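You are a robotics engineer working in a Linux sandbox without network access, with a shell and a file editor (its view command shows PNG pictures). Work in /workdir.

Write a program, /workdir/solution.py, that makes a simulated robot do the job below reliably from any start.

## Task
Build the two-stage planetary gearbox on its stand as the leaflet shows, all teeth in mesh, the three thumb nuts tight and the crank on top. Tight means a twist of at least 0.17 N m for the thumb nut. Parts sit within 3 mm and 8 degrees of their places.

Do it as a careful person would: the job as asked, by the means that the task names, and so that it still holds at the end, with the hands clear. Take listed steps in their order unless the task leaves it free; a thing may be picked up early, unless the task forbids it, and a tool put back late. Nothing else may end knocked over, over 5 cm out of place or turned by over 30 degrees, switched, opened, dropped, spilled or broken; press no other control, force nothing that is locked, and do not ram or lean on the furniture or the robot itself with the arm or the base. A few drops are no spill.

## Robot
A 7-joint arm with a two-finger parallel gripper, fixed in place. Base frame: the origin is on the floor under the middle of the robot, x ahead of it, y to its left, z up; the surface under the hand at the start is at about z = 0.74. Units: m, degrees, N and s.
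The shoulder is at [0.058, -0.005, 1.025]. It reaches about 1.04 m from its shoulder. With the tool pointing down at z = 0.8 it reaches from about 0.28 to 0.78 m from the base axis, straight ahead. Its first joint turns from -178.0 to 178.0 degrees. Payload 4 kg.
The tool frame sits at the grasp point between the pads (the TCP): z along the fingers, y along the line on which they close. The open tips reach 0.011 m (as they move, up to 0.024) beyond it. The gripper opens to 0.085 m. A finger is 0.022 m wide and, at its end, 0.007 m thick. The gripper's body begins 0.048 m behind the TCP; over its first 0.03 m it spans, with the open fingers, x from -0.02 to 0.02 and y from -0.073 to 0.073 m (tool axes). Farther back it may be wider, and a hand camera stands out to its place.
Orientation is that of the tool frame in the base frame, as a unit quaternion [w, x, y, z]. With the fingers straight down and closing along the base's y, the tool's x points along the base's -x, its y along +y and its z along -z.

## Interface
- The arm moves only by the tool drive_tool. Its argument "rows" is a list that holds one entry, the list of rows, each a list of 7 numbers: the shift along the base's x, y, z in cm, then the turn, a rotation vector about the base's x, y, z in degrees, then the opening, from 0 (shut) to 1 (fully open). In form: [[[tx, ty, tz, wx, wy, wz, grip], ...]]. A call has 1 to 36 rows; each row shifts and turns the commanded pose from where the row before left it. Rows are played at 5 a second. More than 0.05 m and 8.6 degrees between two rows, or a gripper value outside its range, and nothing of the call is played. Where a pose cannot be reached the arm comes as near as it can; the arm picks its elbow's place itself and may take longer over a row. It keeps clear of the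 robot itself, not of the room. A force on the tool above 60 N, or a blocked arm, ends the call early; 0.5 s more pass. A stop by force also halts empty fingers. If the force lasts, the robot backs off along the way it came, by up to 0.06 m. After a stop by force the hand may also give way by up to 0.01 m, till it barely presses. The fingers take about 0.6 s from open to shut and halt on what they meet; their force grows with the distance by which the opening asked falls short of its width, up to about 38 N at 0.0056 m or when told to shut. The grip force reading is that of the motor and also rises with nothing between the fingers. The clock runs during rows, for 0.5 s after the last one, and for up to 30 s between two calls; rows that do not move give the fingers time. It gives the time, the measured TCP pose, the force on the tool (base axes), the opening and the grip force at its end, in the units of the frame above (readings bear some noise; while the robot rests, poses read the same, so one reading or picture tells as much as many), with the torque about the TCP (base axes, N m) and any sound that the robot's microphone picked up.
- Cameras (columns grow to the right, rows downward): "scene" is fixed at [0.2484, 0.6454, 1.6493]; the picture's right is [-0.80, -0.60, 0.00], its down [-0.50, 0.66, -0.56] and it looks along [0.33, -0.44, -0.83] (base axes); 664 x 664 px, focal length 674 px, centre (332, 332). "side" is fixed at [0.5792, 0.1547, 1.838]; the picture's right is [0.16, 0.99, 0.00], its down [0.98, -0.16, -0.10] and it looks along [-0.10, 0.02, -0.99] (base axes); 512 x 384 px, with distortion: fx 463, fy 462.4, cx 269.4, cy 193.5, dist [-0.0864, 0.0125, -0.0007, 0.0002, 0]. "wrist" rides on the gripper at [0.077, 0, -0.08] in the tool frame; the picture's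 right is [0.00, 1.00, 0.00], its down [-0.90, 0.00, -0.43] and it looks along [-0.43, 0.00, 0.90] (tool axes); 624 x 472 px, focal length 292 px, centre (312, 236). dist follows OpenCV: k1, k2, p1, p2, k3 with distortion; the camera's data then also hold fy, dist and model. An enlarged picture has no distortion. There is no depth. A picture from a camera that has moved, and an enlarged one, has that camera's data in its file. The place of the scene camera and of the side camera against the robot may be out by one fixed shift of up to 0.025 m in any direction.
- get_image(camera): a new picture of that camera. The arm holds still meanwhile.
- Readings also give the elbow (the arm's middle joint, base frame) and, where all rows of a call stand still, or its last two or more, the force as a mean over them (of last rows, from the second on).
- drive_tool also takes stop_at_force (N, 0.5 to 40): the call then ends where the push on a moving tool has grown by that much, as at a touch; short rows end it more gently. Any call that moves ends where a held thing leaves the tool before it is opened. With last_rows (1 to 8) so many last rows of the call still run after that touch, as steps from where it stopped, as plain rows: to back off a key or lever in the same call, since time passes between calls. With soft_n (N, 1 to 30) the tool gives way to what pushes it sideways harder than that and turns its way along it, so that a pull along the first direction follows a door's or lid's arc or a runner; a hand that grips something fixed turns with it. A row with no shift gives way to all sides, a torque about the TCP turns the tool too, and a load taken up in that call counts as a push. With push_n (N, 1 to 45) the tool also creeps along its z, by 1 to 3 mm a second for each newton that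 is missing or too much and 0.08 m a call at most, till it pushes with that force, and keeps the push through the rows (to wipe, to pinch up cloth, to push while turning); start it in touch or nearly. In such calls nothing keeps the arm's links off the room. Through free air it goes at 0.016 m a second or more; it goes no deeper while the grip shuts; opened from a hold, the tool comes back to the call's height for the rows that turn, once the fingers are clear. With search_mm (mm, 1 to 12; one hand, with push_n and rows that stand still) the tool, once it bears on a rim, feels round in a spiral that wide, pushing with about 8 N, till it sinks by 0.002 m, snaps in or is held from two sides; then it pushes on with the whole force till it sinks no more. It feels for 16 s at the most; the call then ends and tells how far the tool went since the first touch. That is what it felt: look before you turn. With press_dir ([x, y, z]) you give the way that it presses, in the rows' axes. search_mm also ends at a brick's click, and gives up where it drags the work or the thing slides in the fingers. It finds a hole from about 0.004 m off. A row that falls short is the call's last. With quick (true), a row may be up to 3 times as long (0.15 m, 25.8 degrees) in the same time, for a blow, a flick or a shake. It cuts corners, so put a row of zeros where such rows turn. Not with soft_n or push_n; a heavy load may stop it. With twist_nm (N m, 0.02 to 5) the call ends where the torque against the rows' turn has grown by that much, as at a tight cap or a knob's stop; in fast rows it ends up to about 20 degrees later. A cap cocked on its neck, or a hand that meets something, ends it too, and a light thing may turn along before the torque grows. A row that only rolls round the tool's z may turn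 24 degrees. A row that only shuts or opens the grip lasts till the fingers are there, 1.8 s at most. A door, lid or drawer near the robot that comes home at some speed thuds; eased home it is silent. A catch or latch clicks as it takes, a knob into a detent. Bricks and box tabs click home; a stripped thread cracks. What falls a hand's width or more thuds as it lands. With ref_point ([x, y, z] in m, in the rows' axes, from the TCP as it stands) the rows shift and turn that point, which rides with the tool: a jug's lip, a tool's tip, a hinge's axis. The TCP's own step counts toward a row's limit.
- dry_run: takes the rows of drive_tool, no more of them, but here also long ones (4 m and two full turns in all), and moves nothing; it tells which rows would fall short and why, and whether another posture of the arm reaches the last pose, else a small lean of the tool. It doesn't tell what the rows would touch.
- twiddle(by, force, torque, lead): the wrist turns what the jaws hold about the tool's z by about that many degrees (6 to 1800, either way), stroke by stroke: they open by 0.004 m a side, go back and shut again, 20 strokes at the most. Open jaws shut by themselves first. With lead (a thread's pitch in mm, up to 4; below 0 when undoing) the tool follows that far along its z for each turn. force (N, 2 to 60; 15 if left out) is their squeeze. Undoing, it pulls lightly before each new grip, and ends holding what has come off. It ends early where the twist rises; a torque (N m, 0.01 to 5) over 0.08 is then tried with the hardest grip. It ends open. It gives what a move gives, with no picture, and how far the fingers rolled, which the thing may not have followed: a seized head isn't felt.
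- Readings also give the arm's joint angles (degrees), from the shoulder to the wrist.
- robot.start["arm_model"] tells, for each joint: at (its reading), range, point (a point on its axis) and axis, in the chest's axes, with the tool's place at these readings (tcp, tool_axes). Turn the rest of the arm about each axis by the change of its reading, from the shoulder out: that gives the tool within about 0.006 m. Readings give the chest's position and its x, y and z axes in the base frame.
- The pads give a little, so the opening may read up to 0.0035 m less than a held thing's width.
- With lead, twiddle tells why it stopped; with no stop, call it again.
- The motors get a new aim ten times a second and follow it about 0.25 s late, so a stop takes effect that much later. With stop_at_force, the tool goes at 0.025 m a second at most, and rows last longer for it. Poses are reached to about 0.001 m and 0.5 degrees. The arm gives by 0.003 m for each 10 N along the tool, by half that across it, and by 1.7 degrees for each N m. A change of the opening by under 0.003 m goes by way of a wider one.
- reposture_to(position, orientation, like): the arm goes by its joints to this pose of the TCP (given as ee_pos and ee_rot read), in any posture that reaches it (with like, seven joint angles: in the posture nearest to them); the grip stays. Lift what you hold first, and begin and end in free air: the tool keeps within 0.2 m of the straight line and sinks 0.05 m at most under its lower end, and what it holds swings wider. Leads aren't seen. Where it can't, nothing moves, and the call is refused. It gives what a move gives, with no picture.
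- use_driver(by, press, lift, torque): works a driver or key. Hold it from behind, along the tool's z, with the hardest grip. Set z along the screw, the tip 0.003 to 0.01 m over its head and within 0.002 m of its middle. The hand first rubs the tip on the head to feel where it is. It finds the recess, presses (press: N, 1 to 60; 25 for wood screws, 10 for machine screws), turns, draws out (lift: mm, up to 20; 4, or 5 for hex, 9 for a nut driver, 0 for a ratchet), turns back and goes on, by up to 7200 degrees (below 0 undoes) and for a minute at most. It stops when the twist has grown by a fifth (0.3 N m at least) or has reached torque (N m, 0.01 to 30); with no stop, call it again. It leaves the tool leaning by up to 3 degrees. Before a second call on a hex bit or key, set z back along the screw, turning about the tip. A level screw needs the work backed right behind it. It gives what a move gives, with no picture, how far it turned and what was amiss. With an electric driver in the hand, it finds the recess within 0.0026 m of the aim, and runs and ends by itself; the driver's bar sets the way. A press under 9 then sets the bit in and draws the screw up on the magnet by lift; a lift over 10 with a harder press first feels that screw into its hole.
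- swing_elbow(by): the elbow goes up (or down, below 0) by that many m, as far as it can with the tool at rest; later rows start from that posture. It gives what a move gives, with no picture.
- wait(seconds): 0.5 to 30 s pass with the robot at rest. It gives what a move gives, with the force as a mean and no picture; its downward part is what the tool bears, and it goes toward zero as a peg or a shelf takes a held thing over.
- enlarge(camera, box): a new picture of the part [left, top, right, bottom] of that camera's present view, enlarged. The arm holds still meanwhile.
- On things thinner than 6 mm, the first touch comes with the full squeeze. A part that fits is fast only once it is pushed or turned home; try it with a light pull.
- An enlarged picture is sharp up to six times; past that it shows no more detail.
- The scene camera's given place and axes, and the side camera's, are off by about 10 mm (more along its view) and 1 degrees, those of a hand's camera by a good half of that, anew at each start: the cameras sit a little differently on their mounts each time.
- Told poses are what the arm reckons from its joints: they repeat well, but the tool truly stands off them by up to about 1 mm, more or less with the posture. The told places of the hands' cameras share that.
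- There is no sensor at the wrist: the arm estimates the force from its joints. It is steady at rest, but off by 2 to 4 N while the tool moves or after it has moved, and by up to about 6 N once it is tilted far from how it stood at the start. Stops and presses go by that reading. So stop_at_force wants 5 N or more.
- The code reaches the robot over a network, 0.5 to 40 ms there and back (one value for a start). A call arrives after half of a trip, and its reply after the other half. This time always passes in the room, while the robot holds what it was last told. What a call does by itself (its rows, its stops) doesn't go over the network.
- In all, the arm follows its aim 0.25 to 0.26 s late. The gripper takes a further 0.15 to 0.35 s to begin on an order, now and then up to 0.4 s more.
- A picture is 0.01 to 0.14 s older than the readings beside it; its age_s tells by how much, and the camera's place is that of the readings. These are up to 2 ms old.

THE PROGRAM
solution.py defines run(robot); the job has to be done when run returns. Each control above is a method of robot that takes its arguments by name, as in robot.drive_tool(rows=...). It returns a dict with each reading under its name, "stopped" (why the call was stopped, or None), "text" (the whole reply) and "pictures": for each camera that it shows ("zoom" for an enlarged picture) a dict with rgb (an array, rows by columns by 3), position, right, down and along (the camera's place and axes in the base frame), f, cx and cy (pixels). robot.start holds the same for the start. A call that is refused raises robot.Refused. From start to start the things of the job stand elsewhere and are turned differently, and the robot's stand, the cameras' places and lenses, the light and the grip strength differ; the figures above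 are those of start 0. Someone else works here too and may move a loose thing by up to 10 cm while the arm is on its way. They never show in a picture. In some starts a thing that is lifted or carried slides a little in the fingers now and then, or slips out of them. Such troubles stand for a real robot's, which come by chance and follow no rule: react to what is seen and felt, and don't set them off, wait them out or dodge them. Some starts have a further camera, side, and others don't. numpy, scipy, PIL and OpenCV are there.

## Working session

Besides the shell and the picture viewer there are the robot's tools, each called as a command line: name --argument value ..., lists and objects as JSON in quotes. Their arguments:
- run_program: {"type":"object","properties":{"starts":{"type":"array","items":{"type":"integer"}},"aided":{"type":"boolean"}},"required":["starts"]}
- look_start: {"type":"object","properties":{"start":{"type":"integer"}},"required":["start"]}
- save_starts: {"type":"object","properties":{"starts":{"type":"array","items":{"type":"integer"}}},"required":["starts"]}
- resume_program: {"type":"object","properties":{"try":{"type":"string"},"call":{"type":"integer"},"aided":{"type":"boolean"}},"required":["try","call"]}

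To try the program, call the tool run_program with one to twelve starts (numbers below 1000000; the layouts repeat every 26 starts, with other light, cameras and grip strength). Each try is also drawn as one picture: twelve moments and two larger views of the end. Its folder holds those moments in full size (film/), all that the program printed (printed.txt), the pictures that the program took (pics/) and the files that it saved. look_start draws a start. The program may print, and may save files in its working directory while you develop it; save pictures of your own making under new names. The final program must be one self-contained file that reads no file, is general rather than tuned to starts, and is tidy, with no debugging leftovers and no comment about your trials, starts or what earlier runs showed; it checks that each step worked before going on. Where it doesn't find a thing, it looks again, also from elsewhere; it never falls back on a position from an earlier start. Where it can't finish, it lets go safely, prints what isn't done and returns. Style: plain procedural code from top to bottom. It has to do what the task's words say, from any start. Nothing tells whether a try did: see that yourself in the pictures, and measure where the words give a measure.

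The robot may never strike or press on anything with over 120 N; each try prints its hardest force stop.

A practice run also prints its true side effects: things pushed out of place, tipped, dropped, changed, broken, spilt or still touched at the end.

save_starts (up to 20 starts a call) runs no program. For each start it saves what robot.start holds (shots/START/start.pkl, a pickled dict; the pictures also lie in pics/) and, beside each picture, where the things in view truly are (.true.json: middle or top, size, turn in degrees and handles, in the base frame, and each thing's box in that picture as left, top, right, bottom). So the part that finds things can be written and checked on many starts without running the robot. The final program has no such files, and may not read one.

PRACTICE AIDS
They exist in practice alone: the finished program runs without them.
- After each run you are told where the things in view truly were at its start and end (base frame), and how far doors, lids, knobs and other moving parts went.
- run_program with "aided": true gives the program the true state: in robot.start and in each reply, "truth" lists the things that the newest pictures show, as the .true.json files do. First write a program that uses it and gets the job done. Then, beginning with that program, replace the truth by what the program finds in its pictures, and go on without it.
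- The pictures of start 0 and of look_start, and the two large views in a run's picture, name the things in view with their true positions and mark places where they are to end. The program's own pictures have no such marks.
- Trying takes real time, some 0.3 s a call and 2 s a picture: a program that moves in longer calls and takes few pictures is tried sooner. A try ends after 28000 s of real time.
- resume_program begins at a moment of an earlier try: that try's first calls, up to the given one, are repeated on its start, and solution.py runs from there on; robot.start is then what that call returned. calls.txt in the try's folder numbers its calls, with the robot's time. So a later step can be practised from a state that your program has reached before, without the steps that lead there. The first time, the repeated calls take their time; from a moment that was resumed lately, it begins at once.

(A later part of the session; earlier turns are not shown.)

View /workdir/tmp/sheet034_14.png

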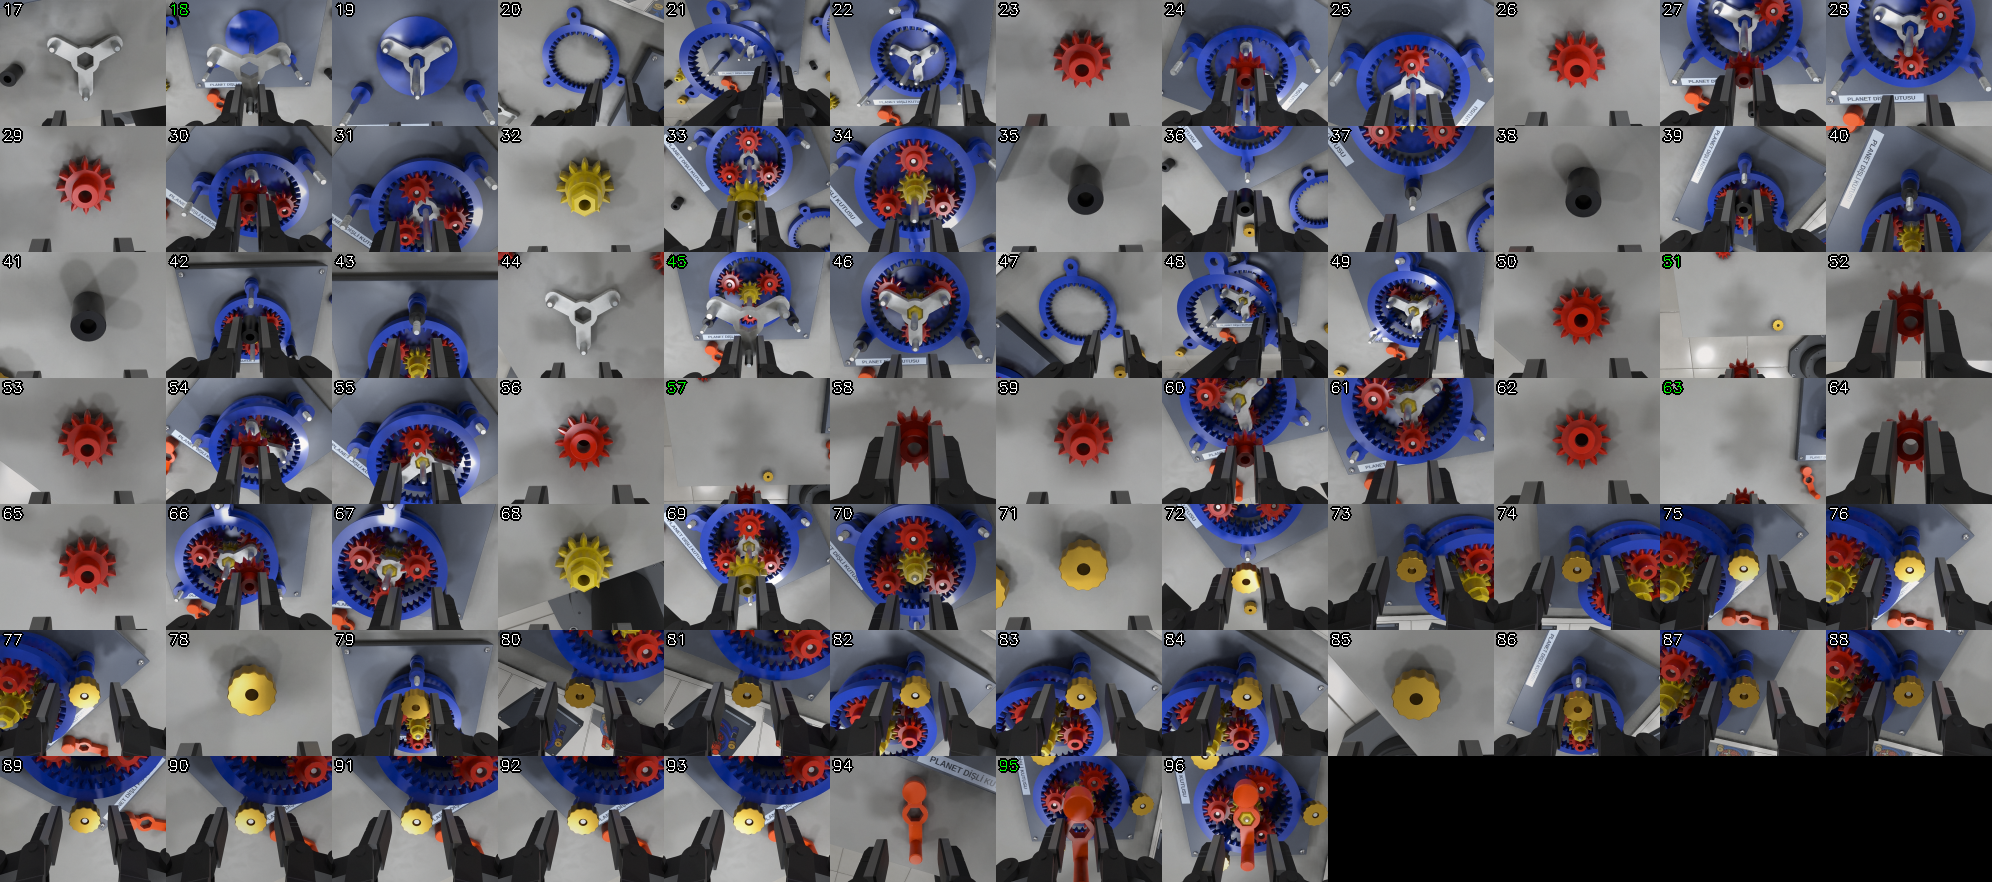

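View /workdir/tmp/sheet034_17.png

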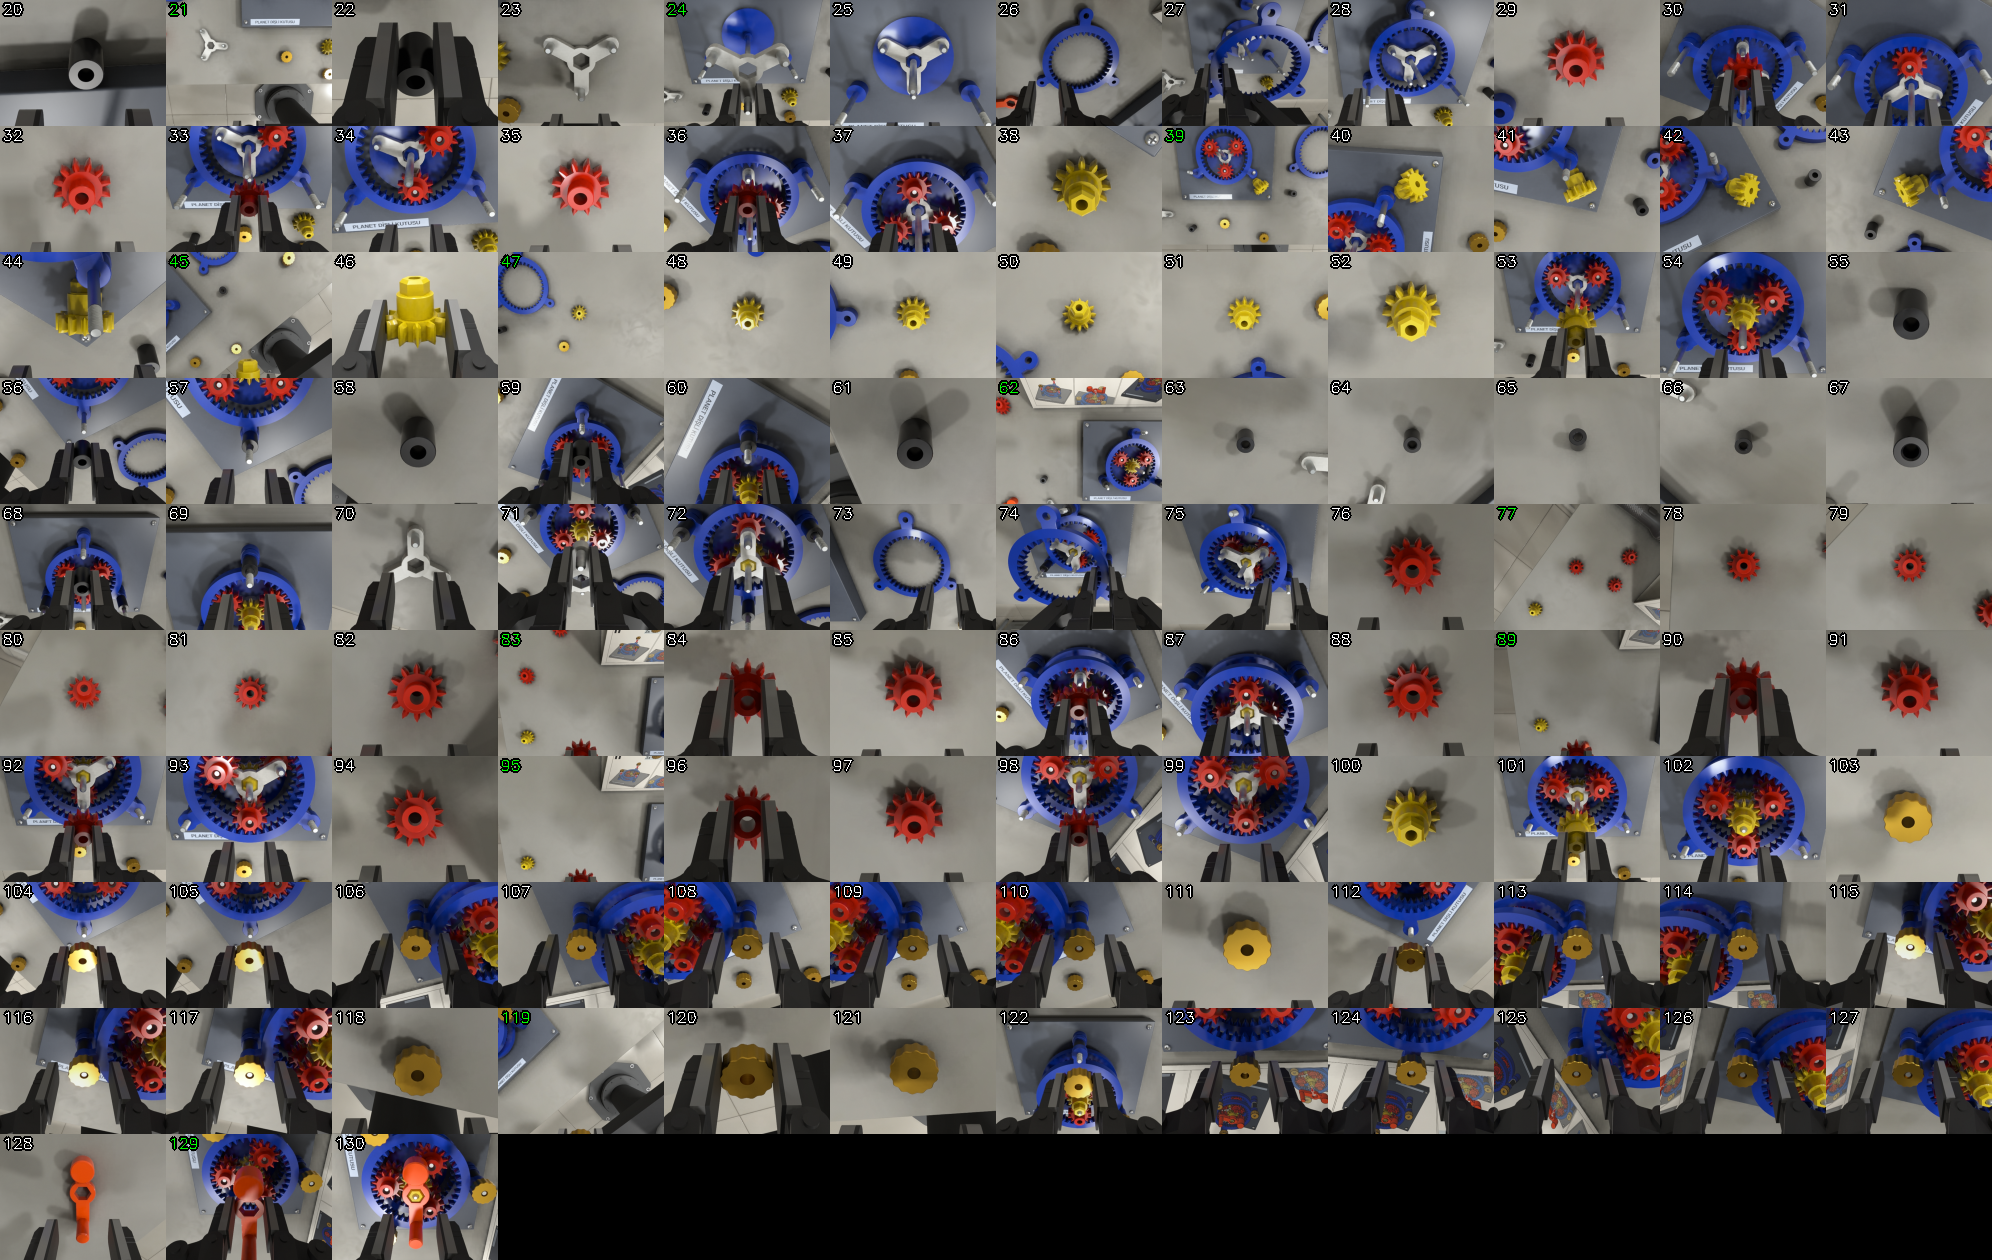

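View /workdir/tmp/sheet034_13.png

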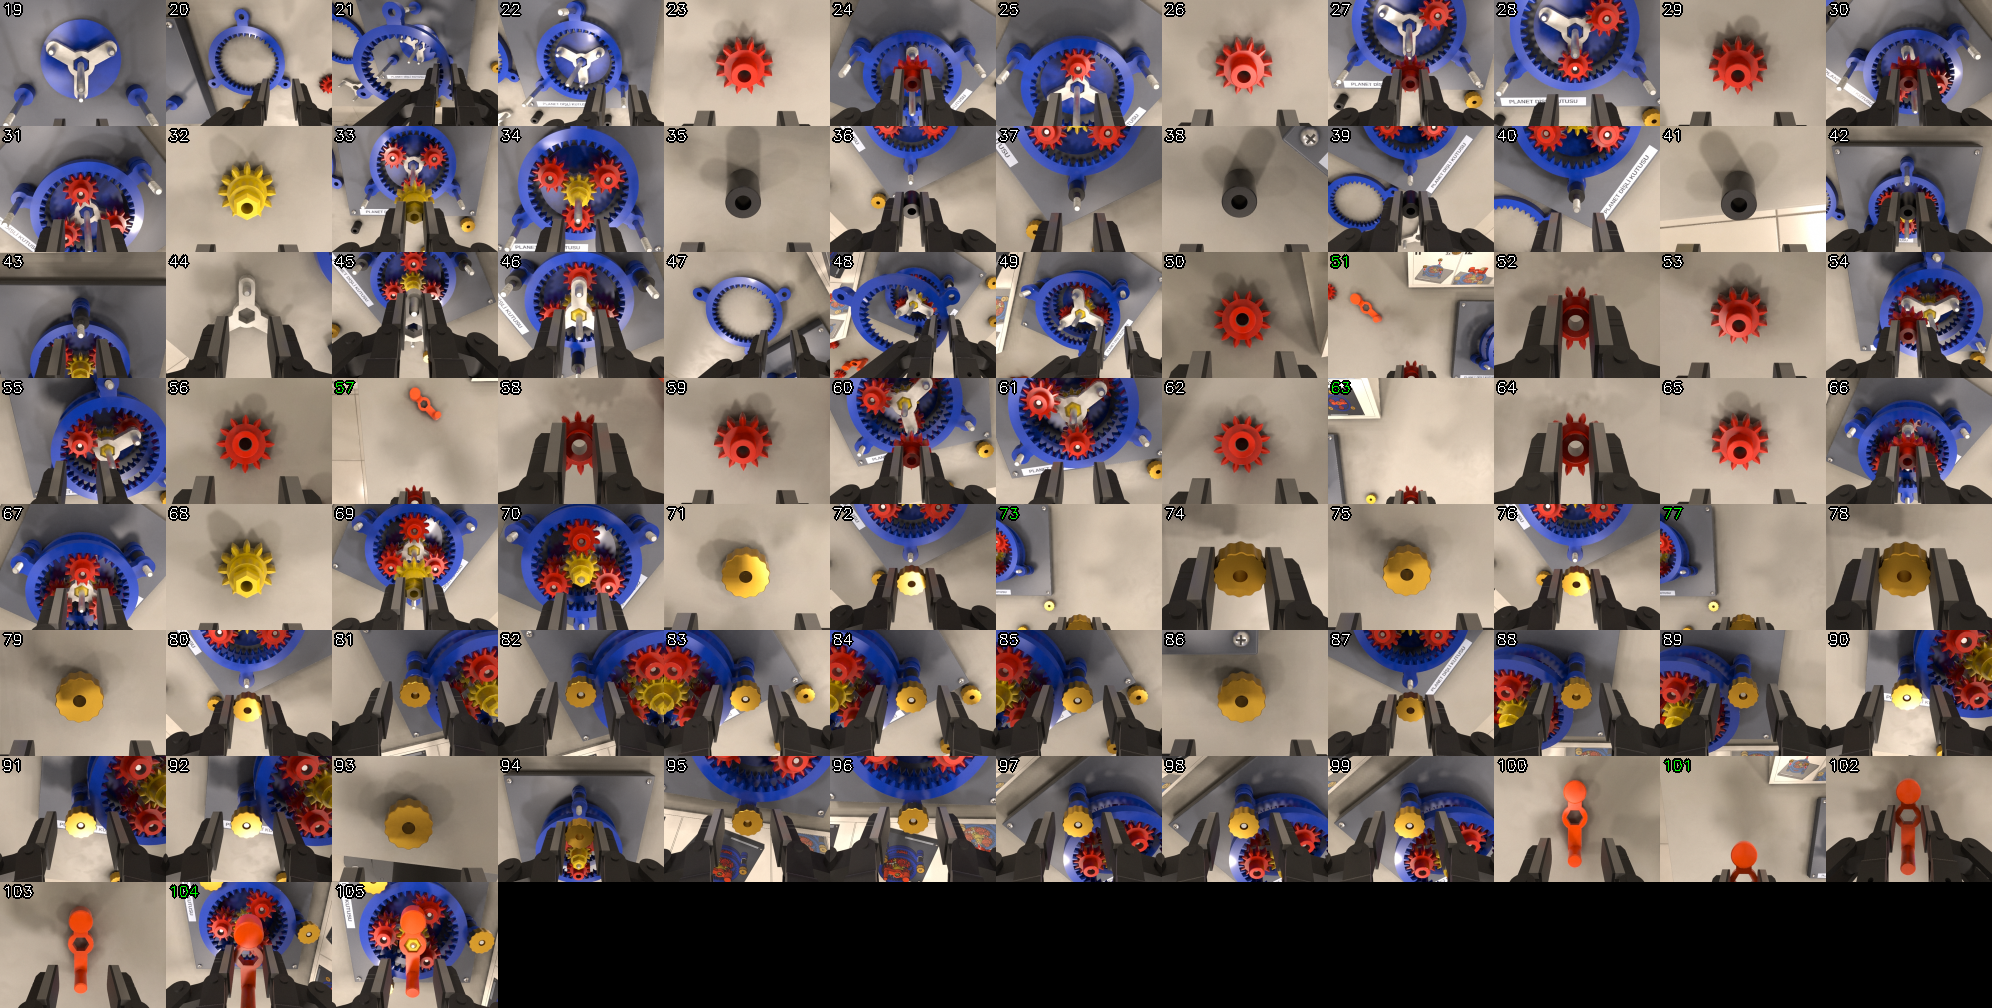

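View /workdir/tmp/sheet034_15.png

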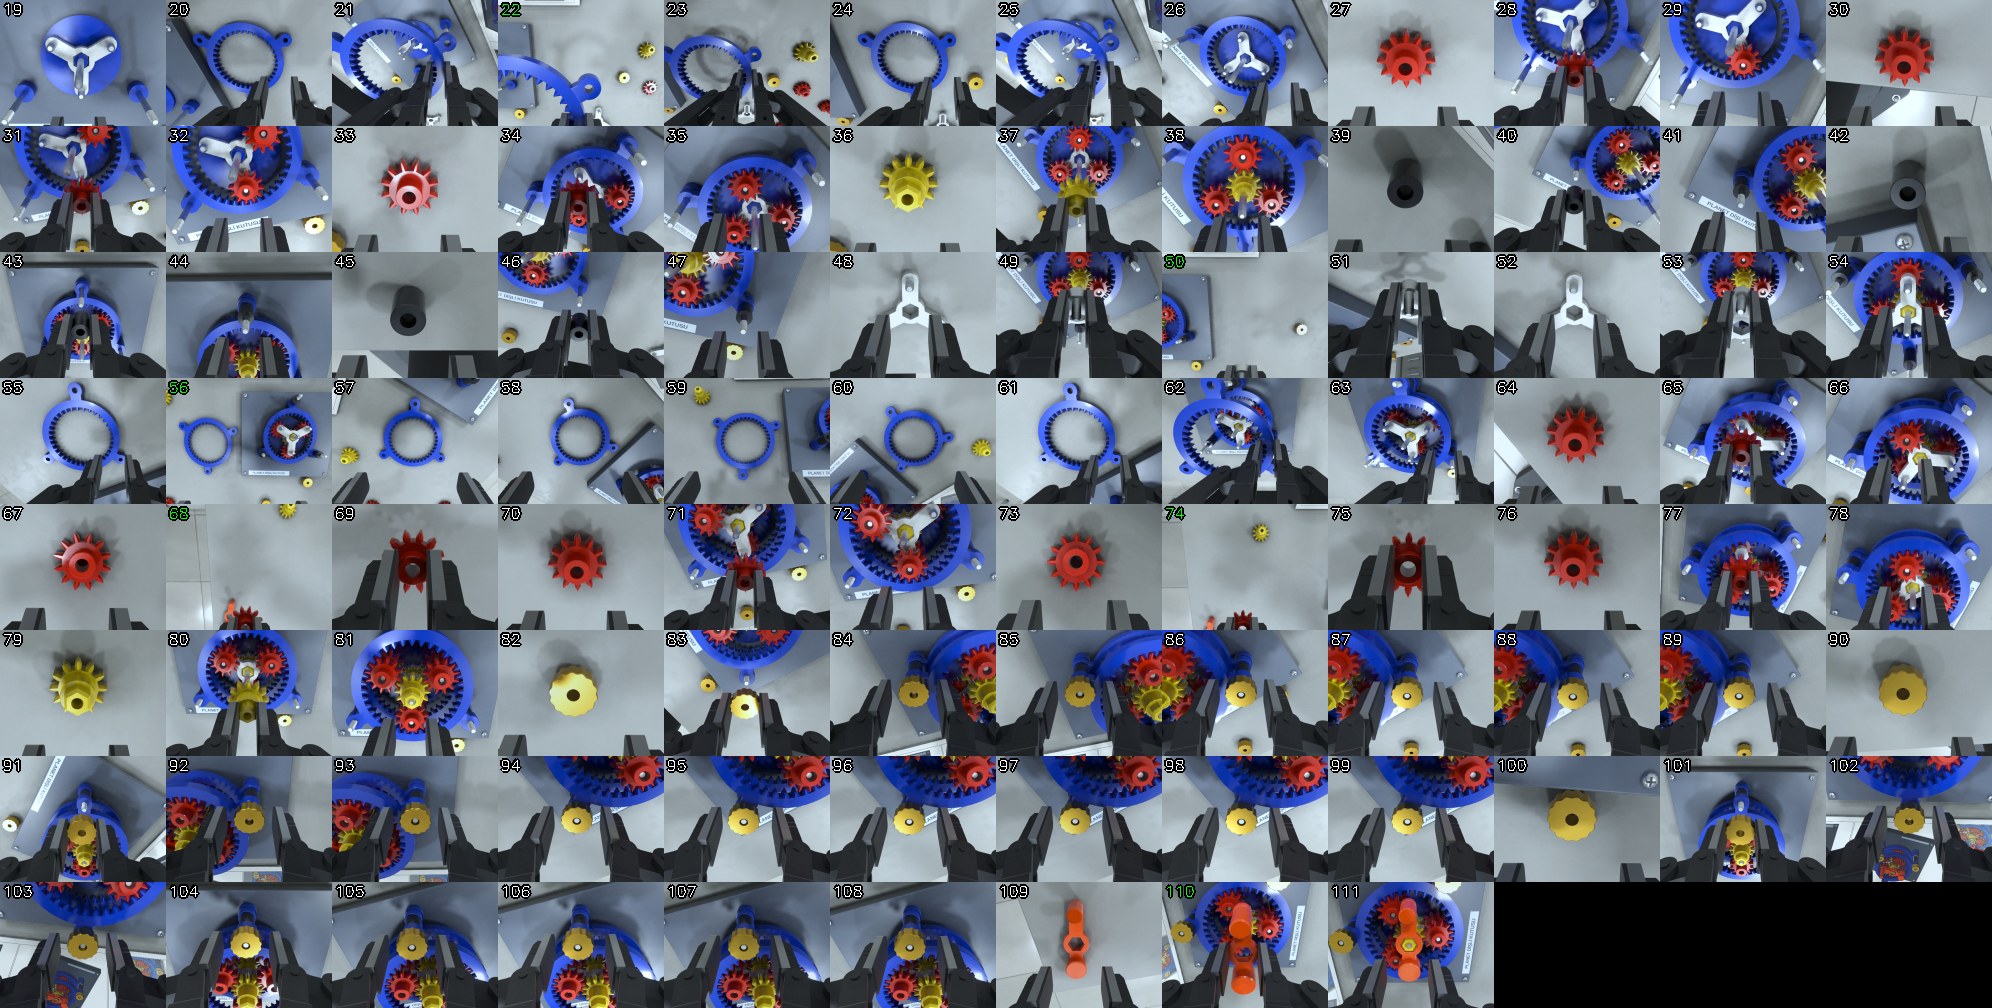

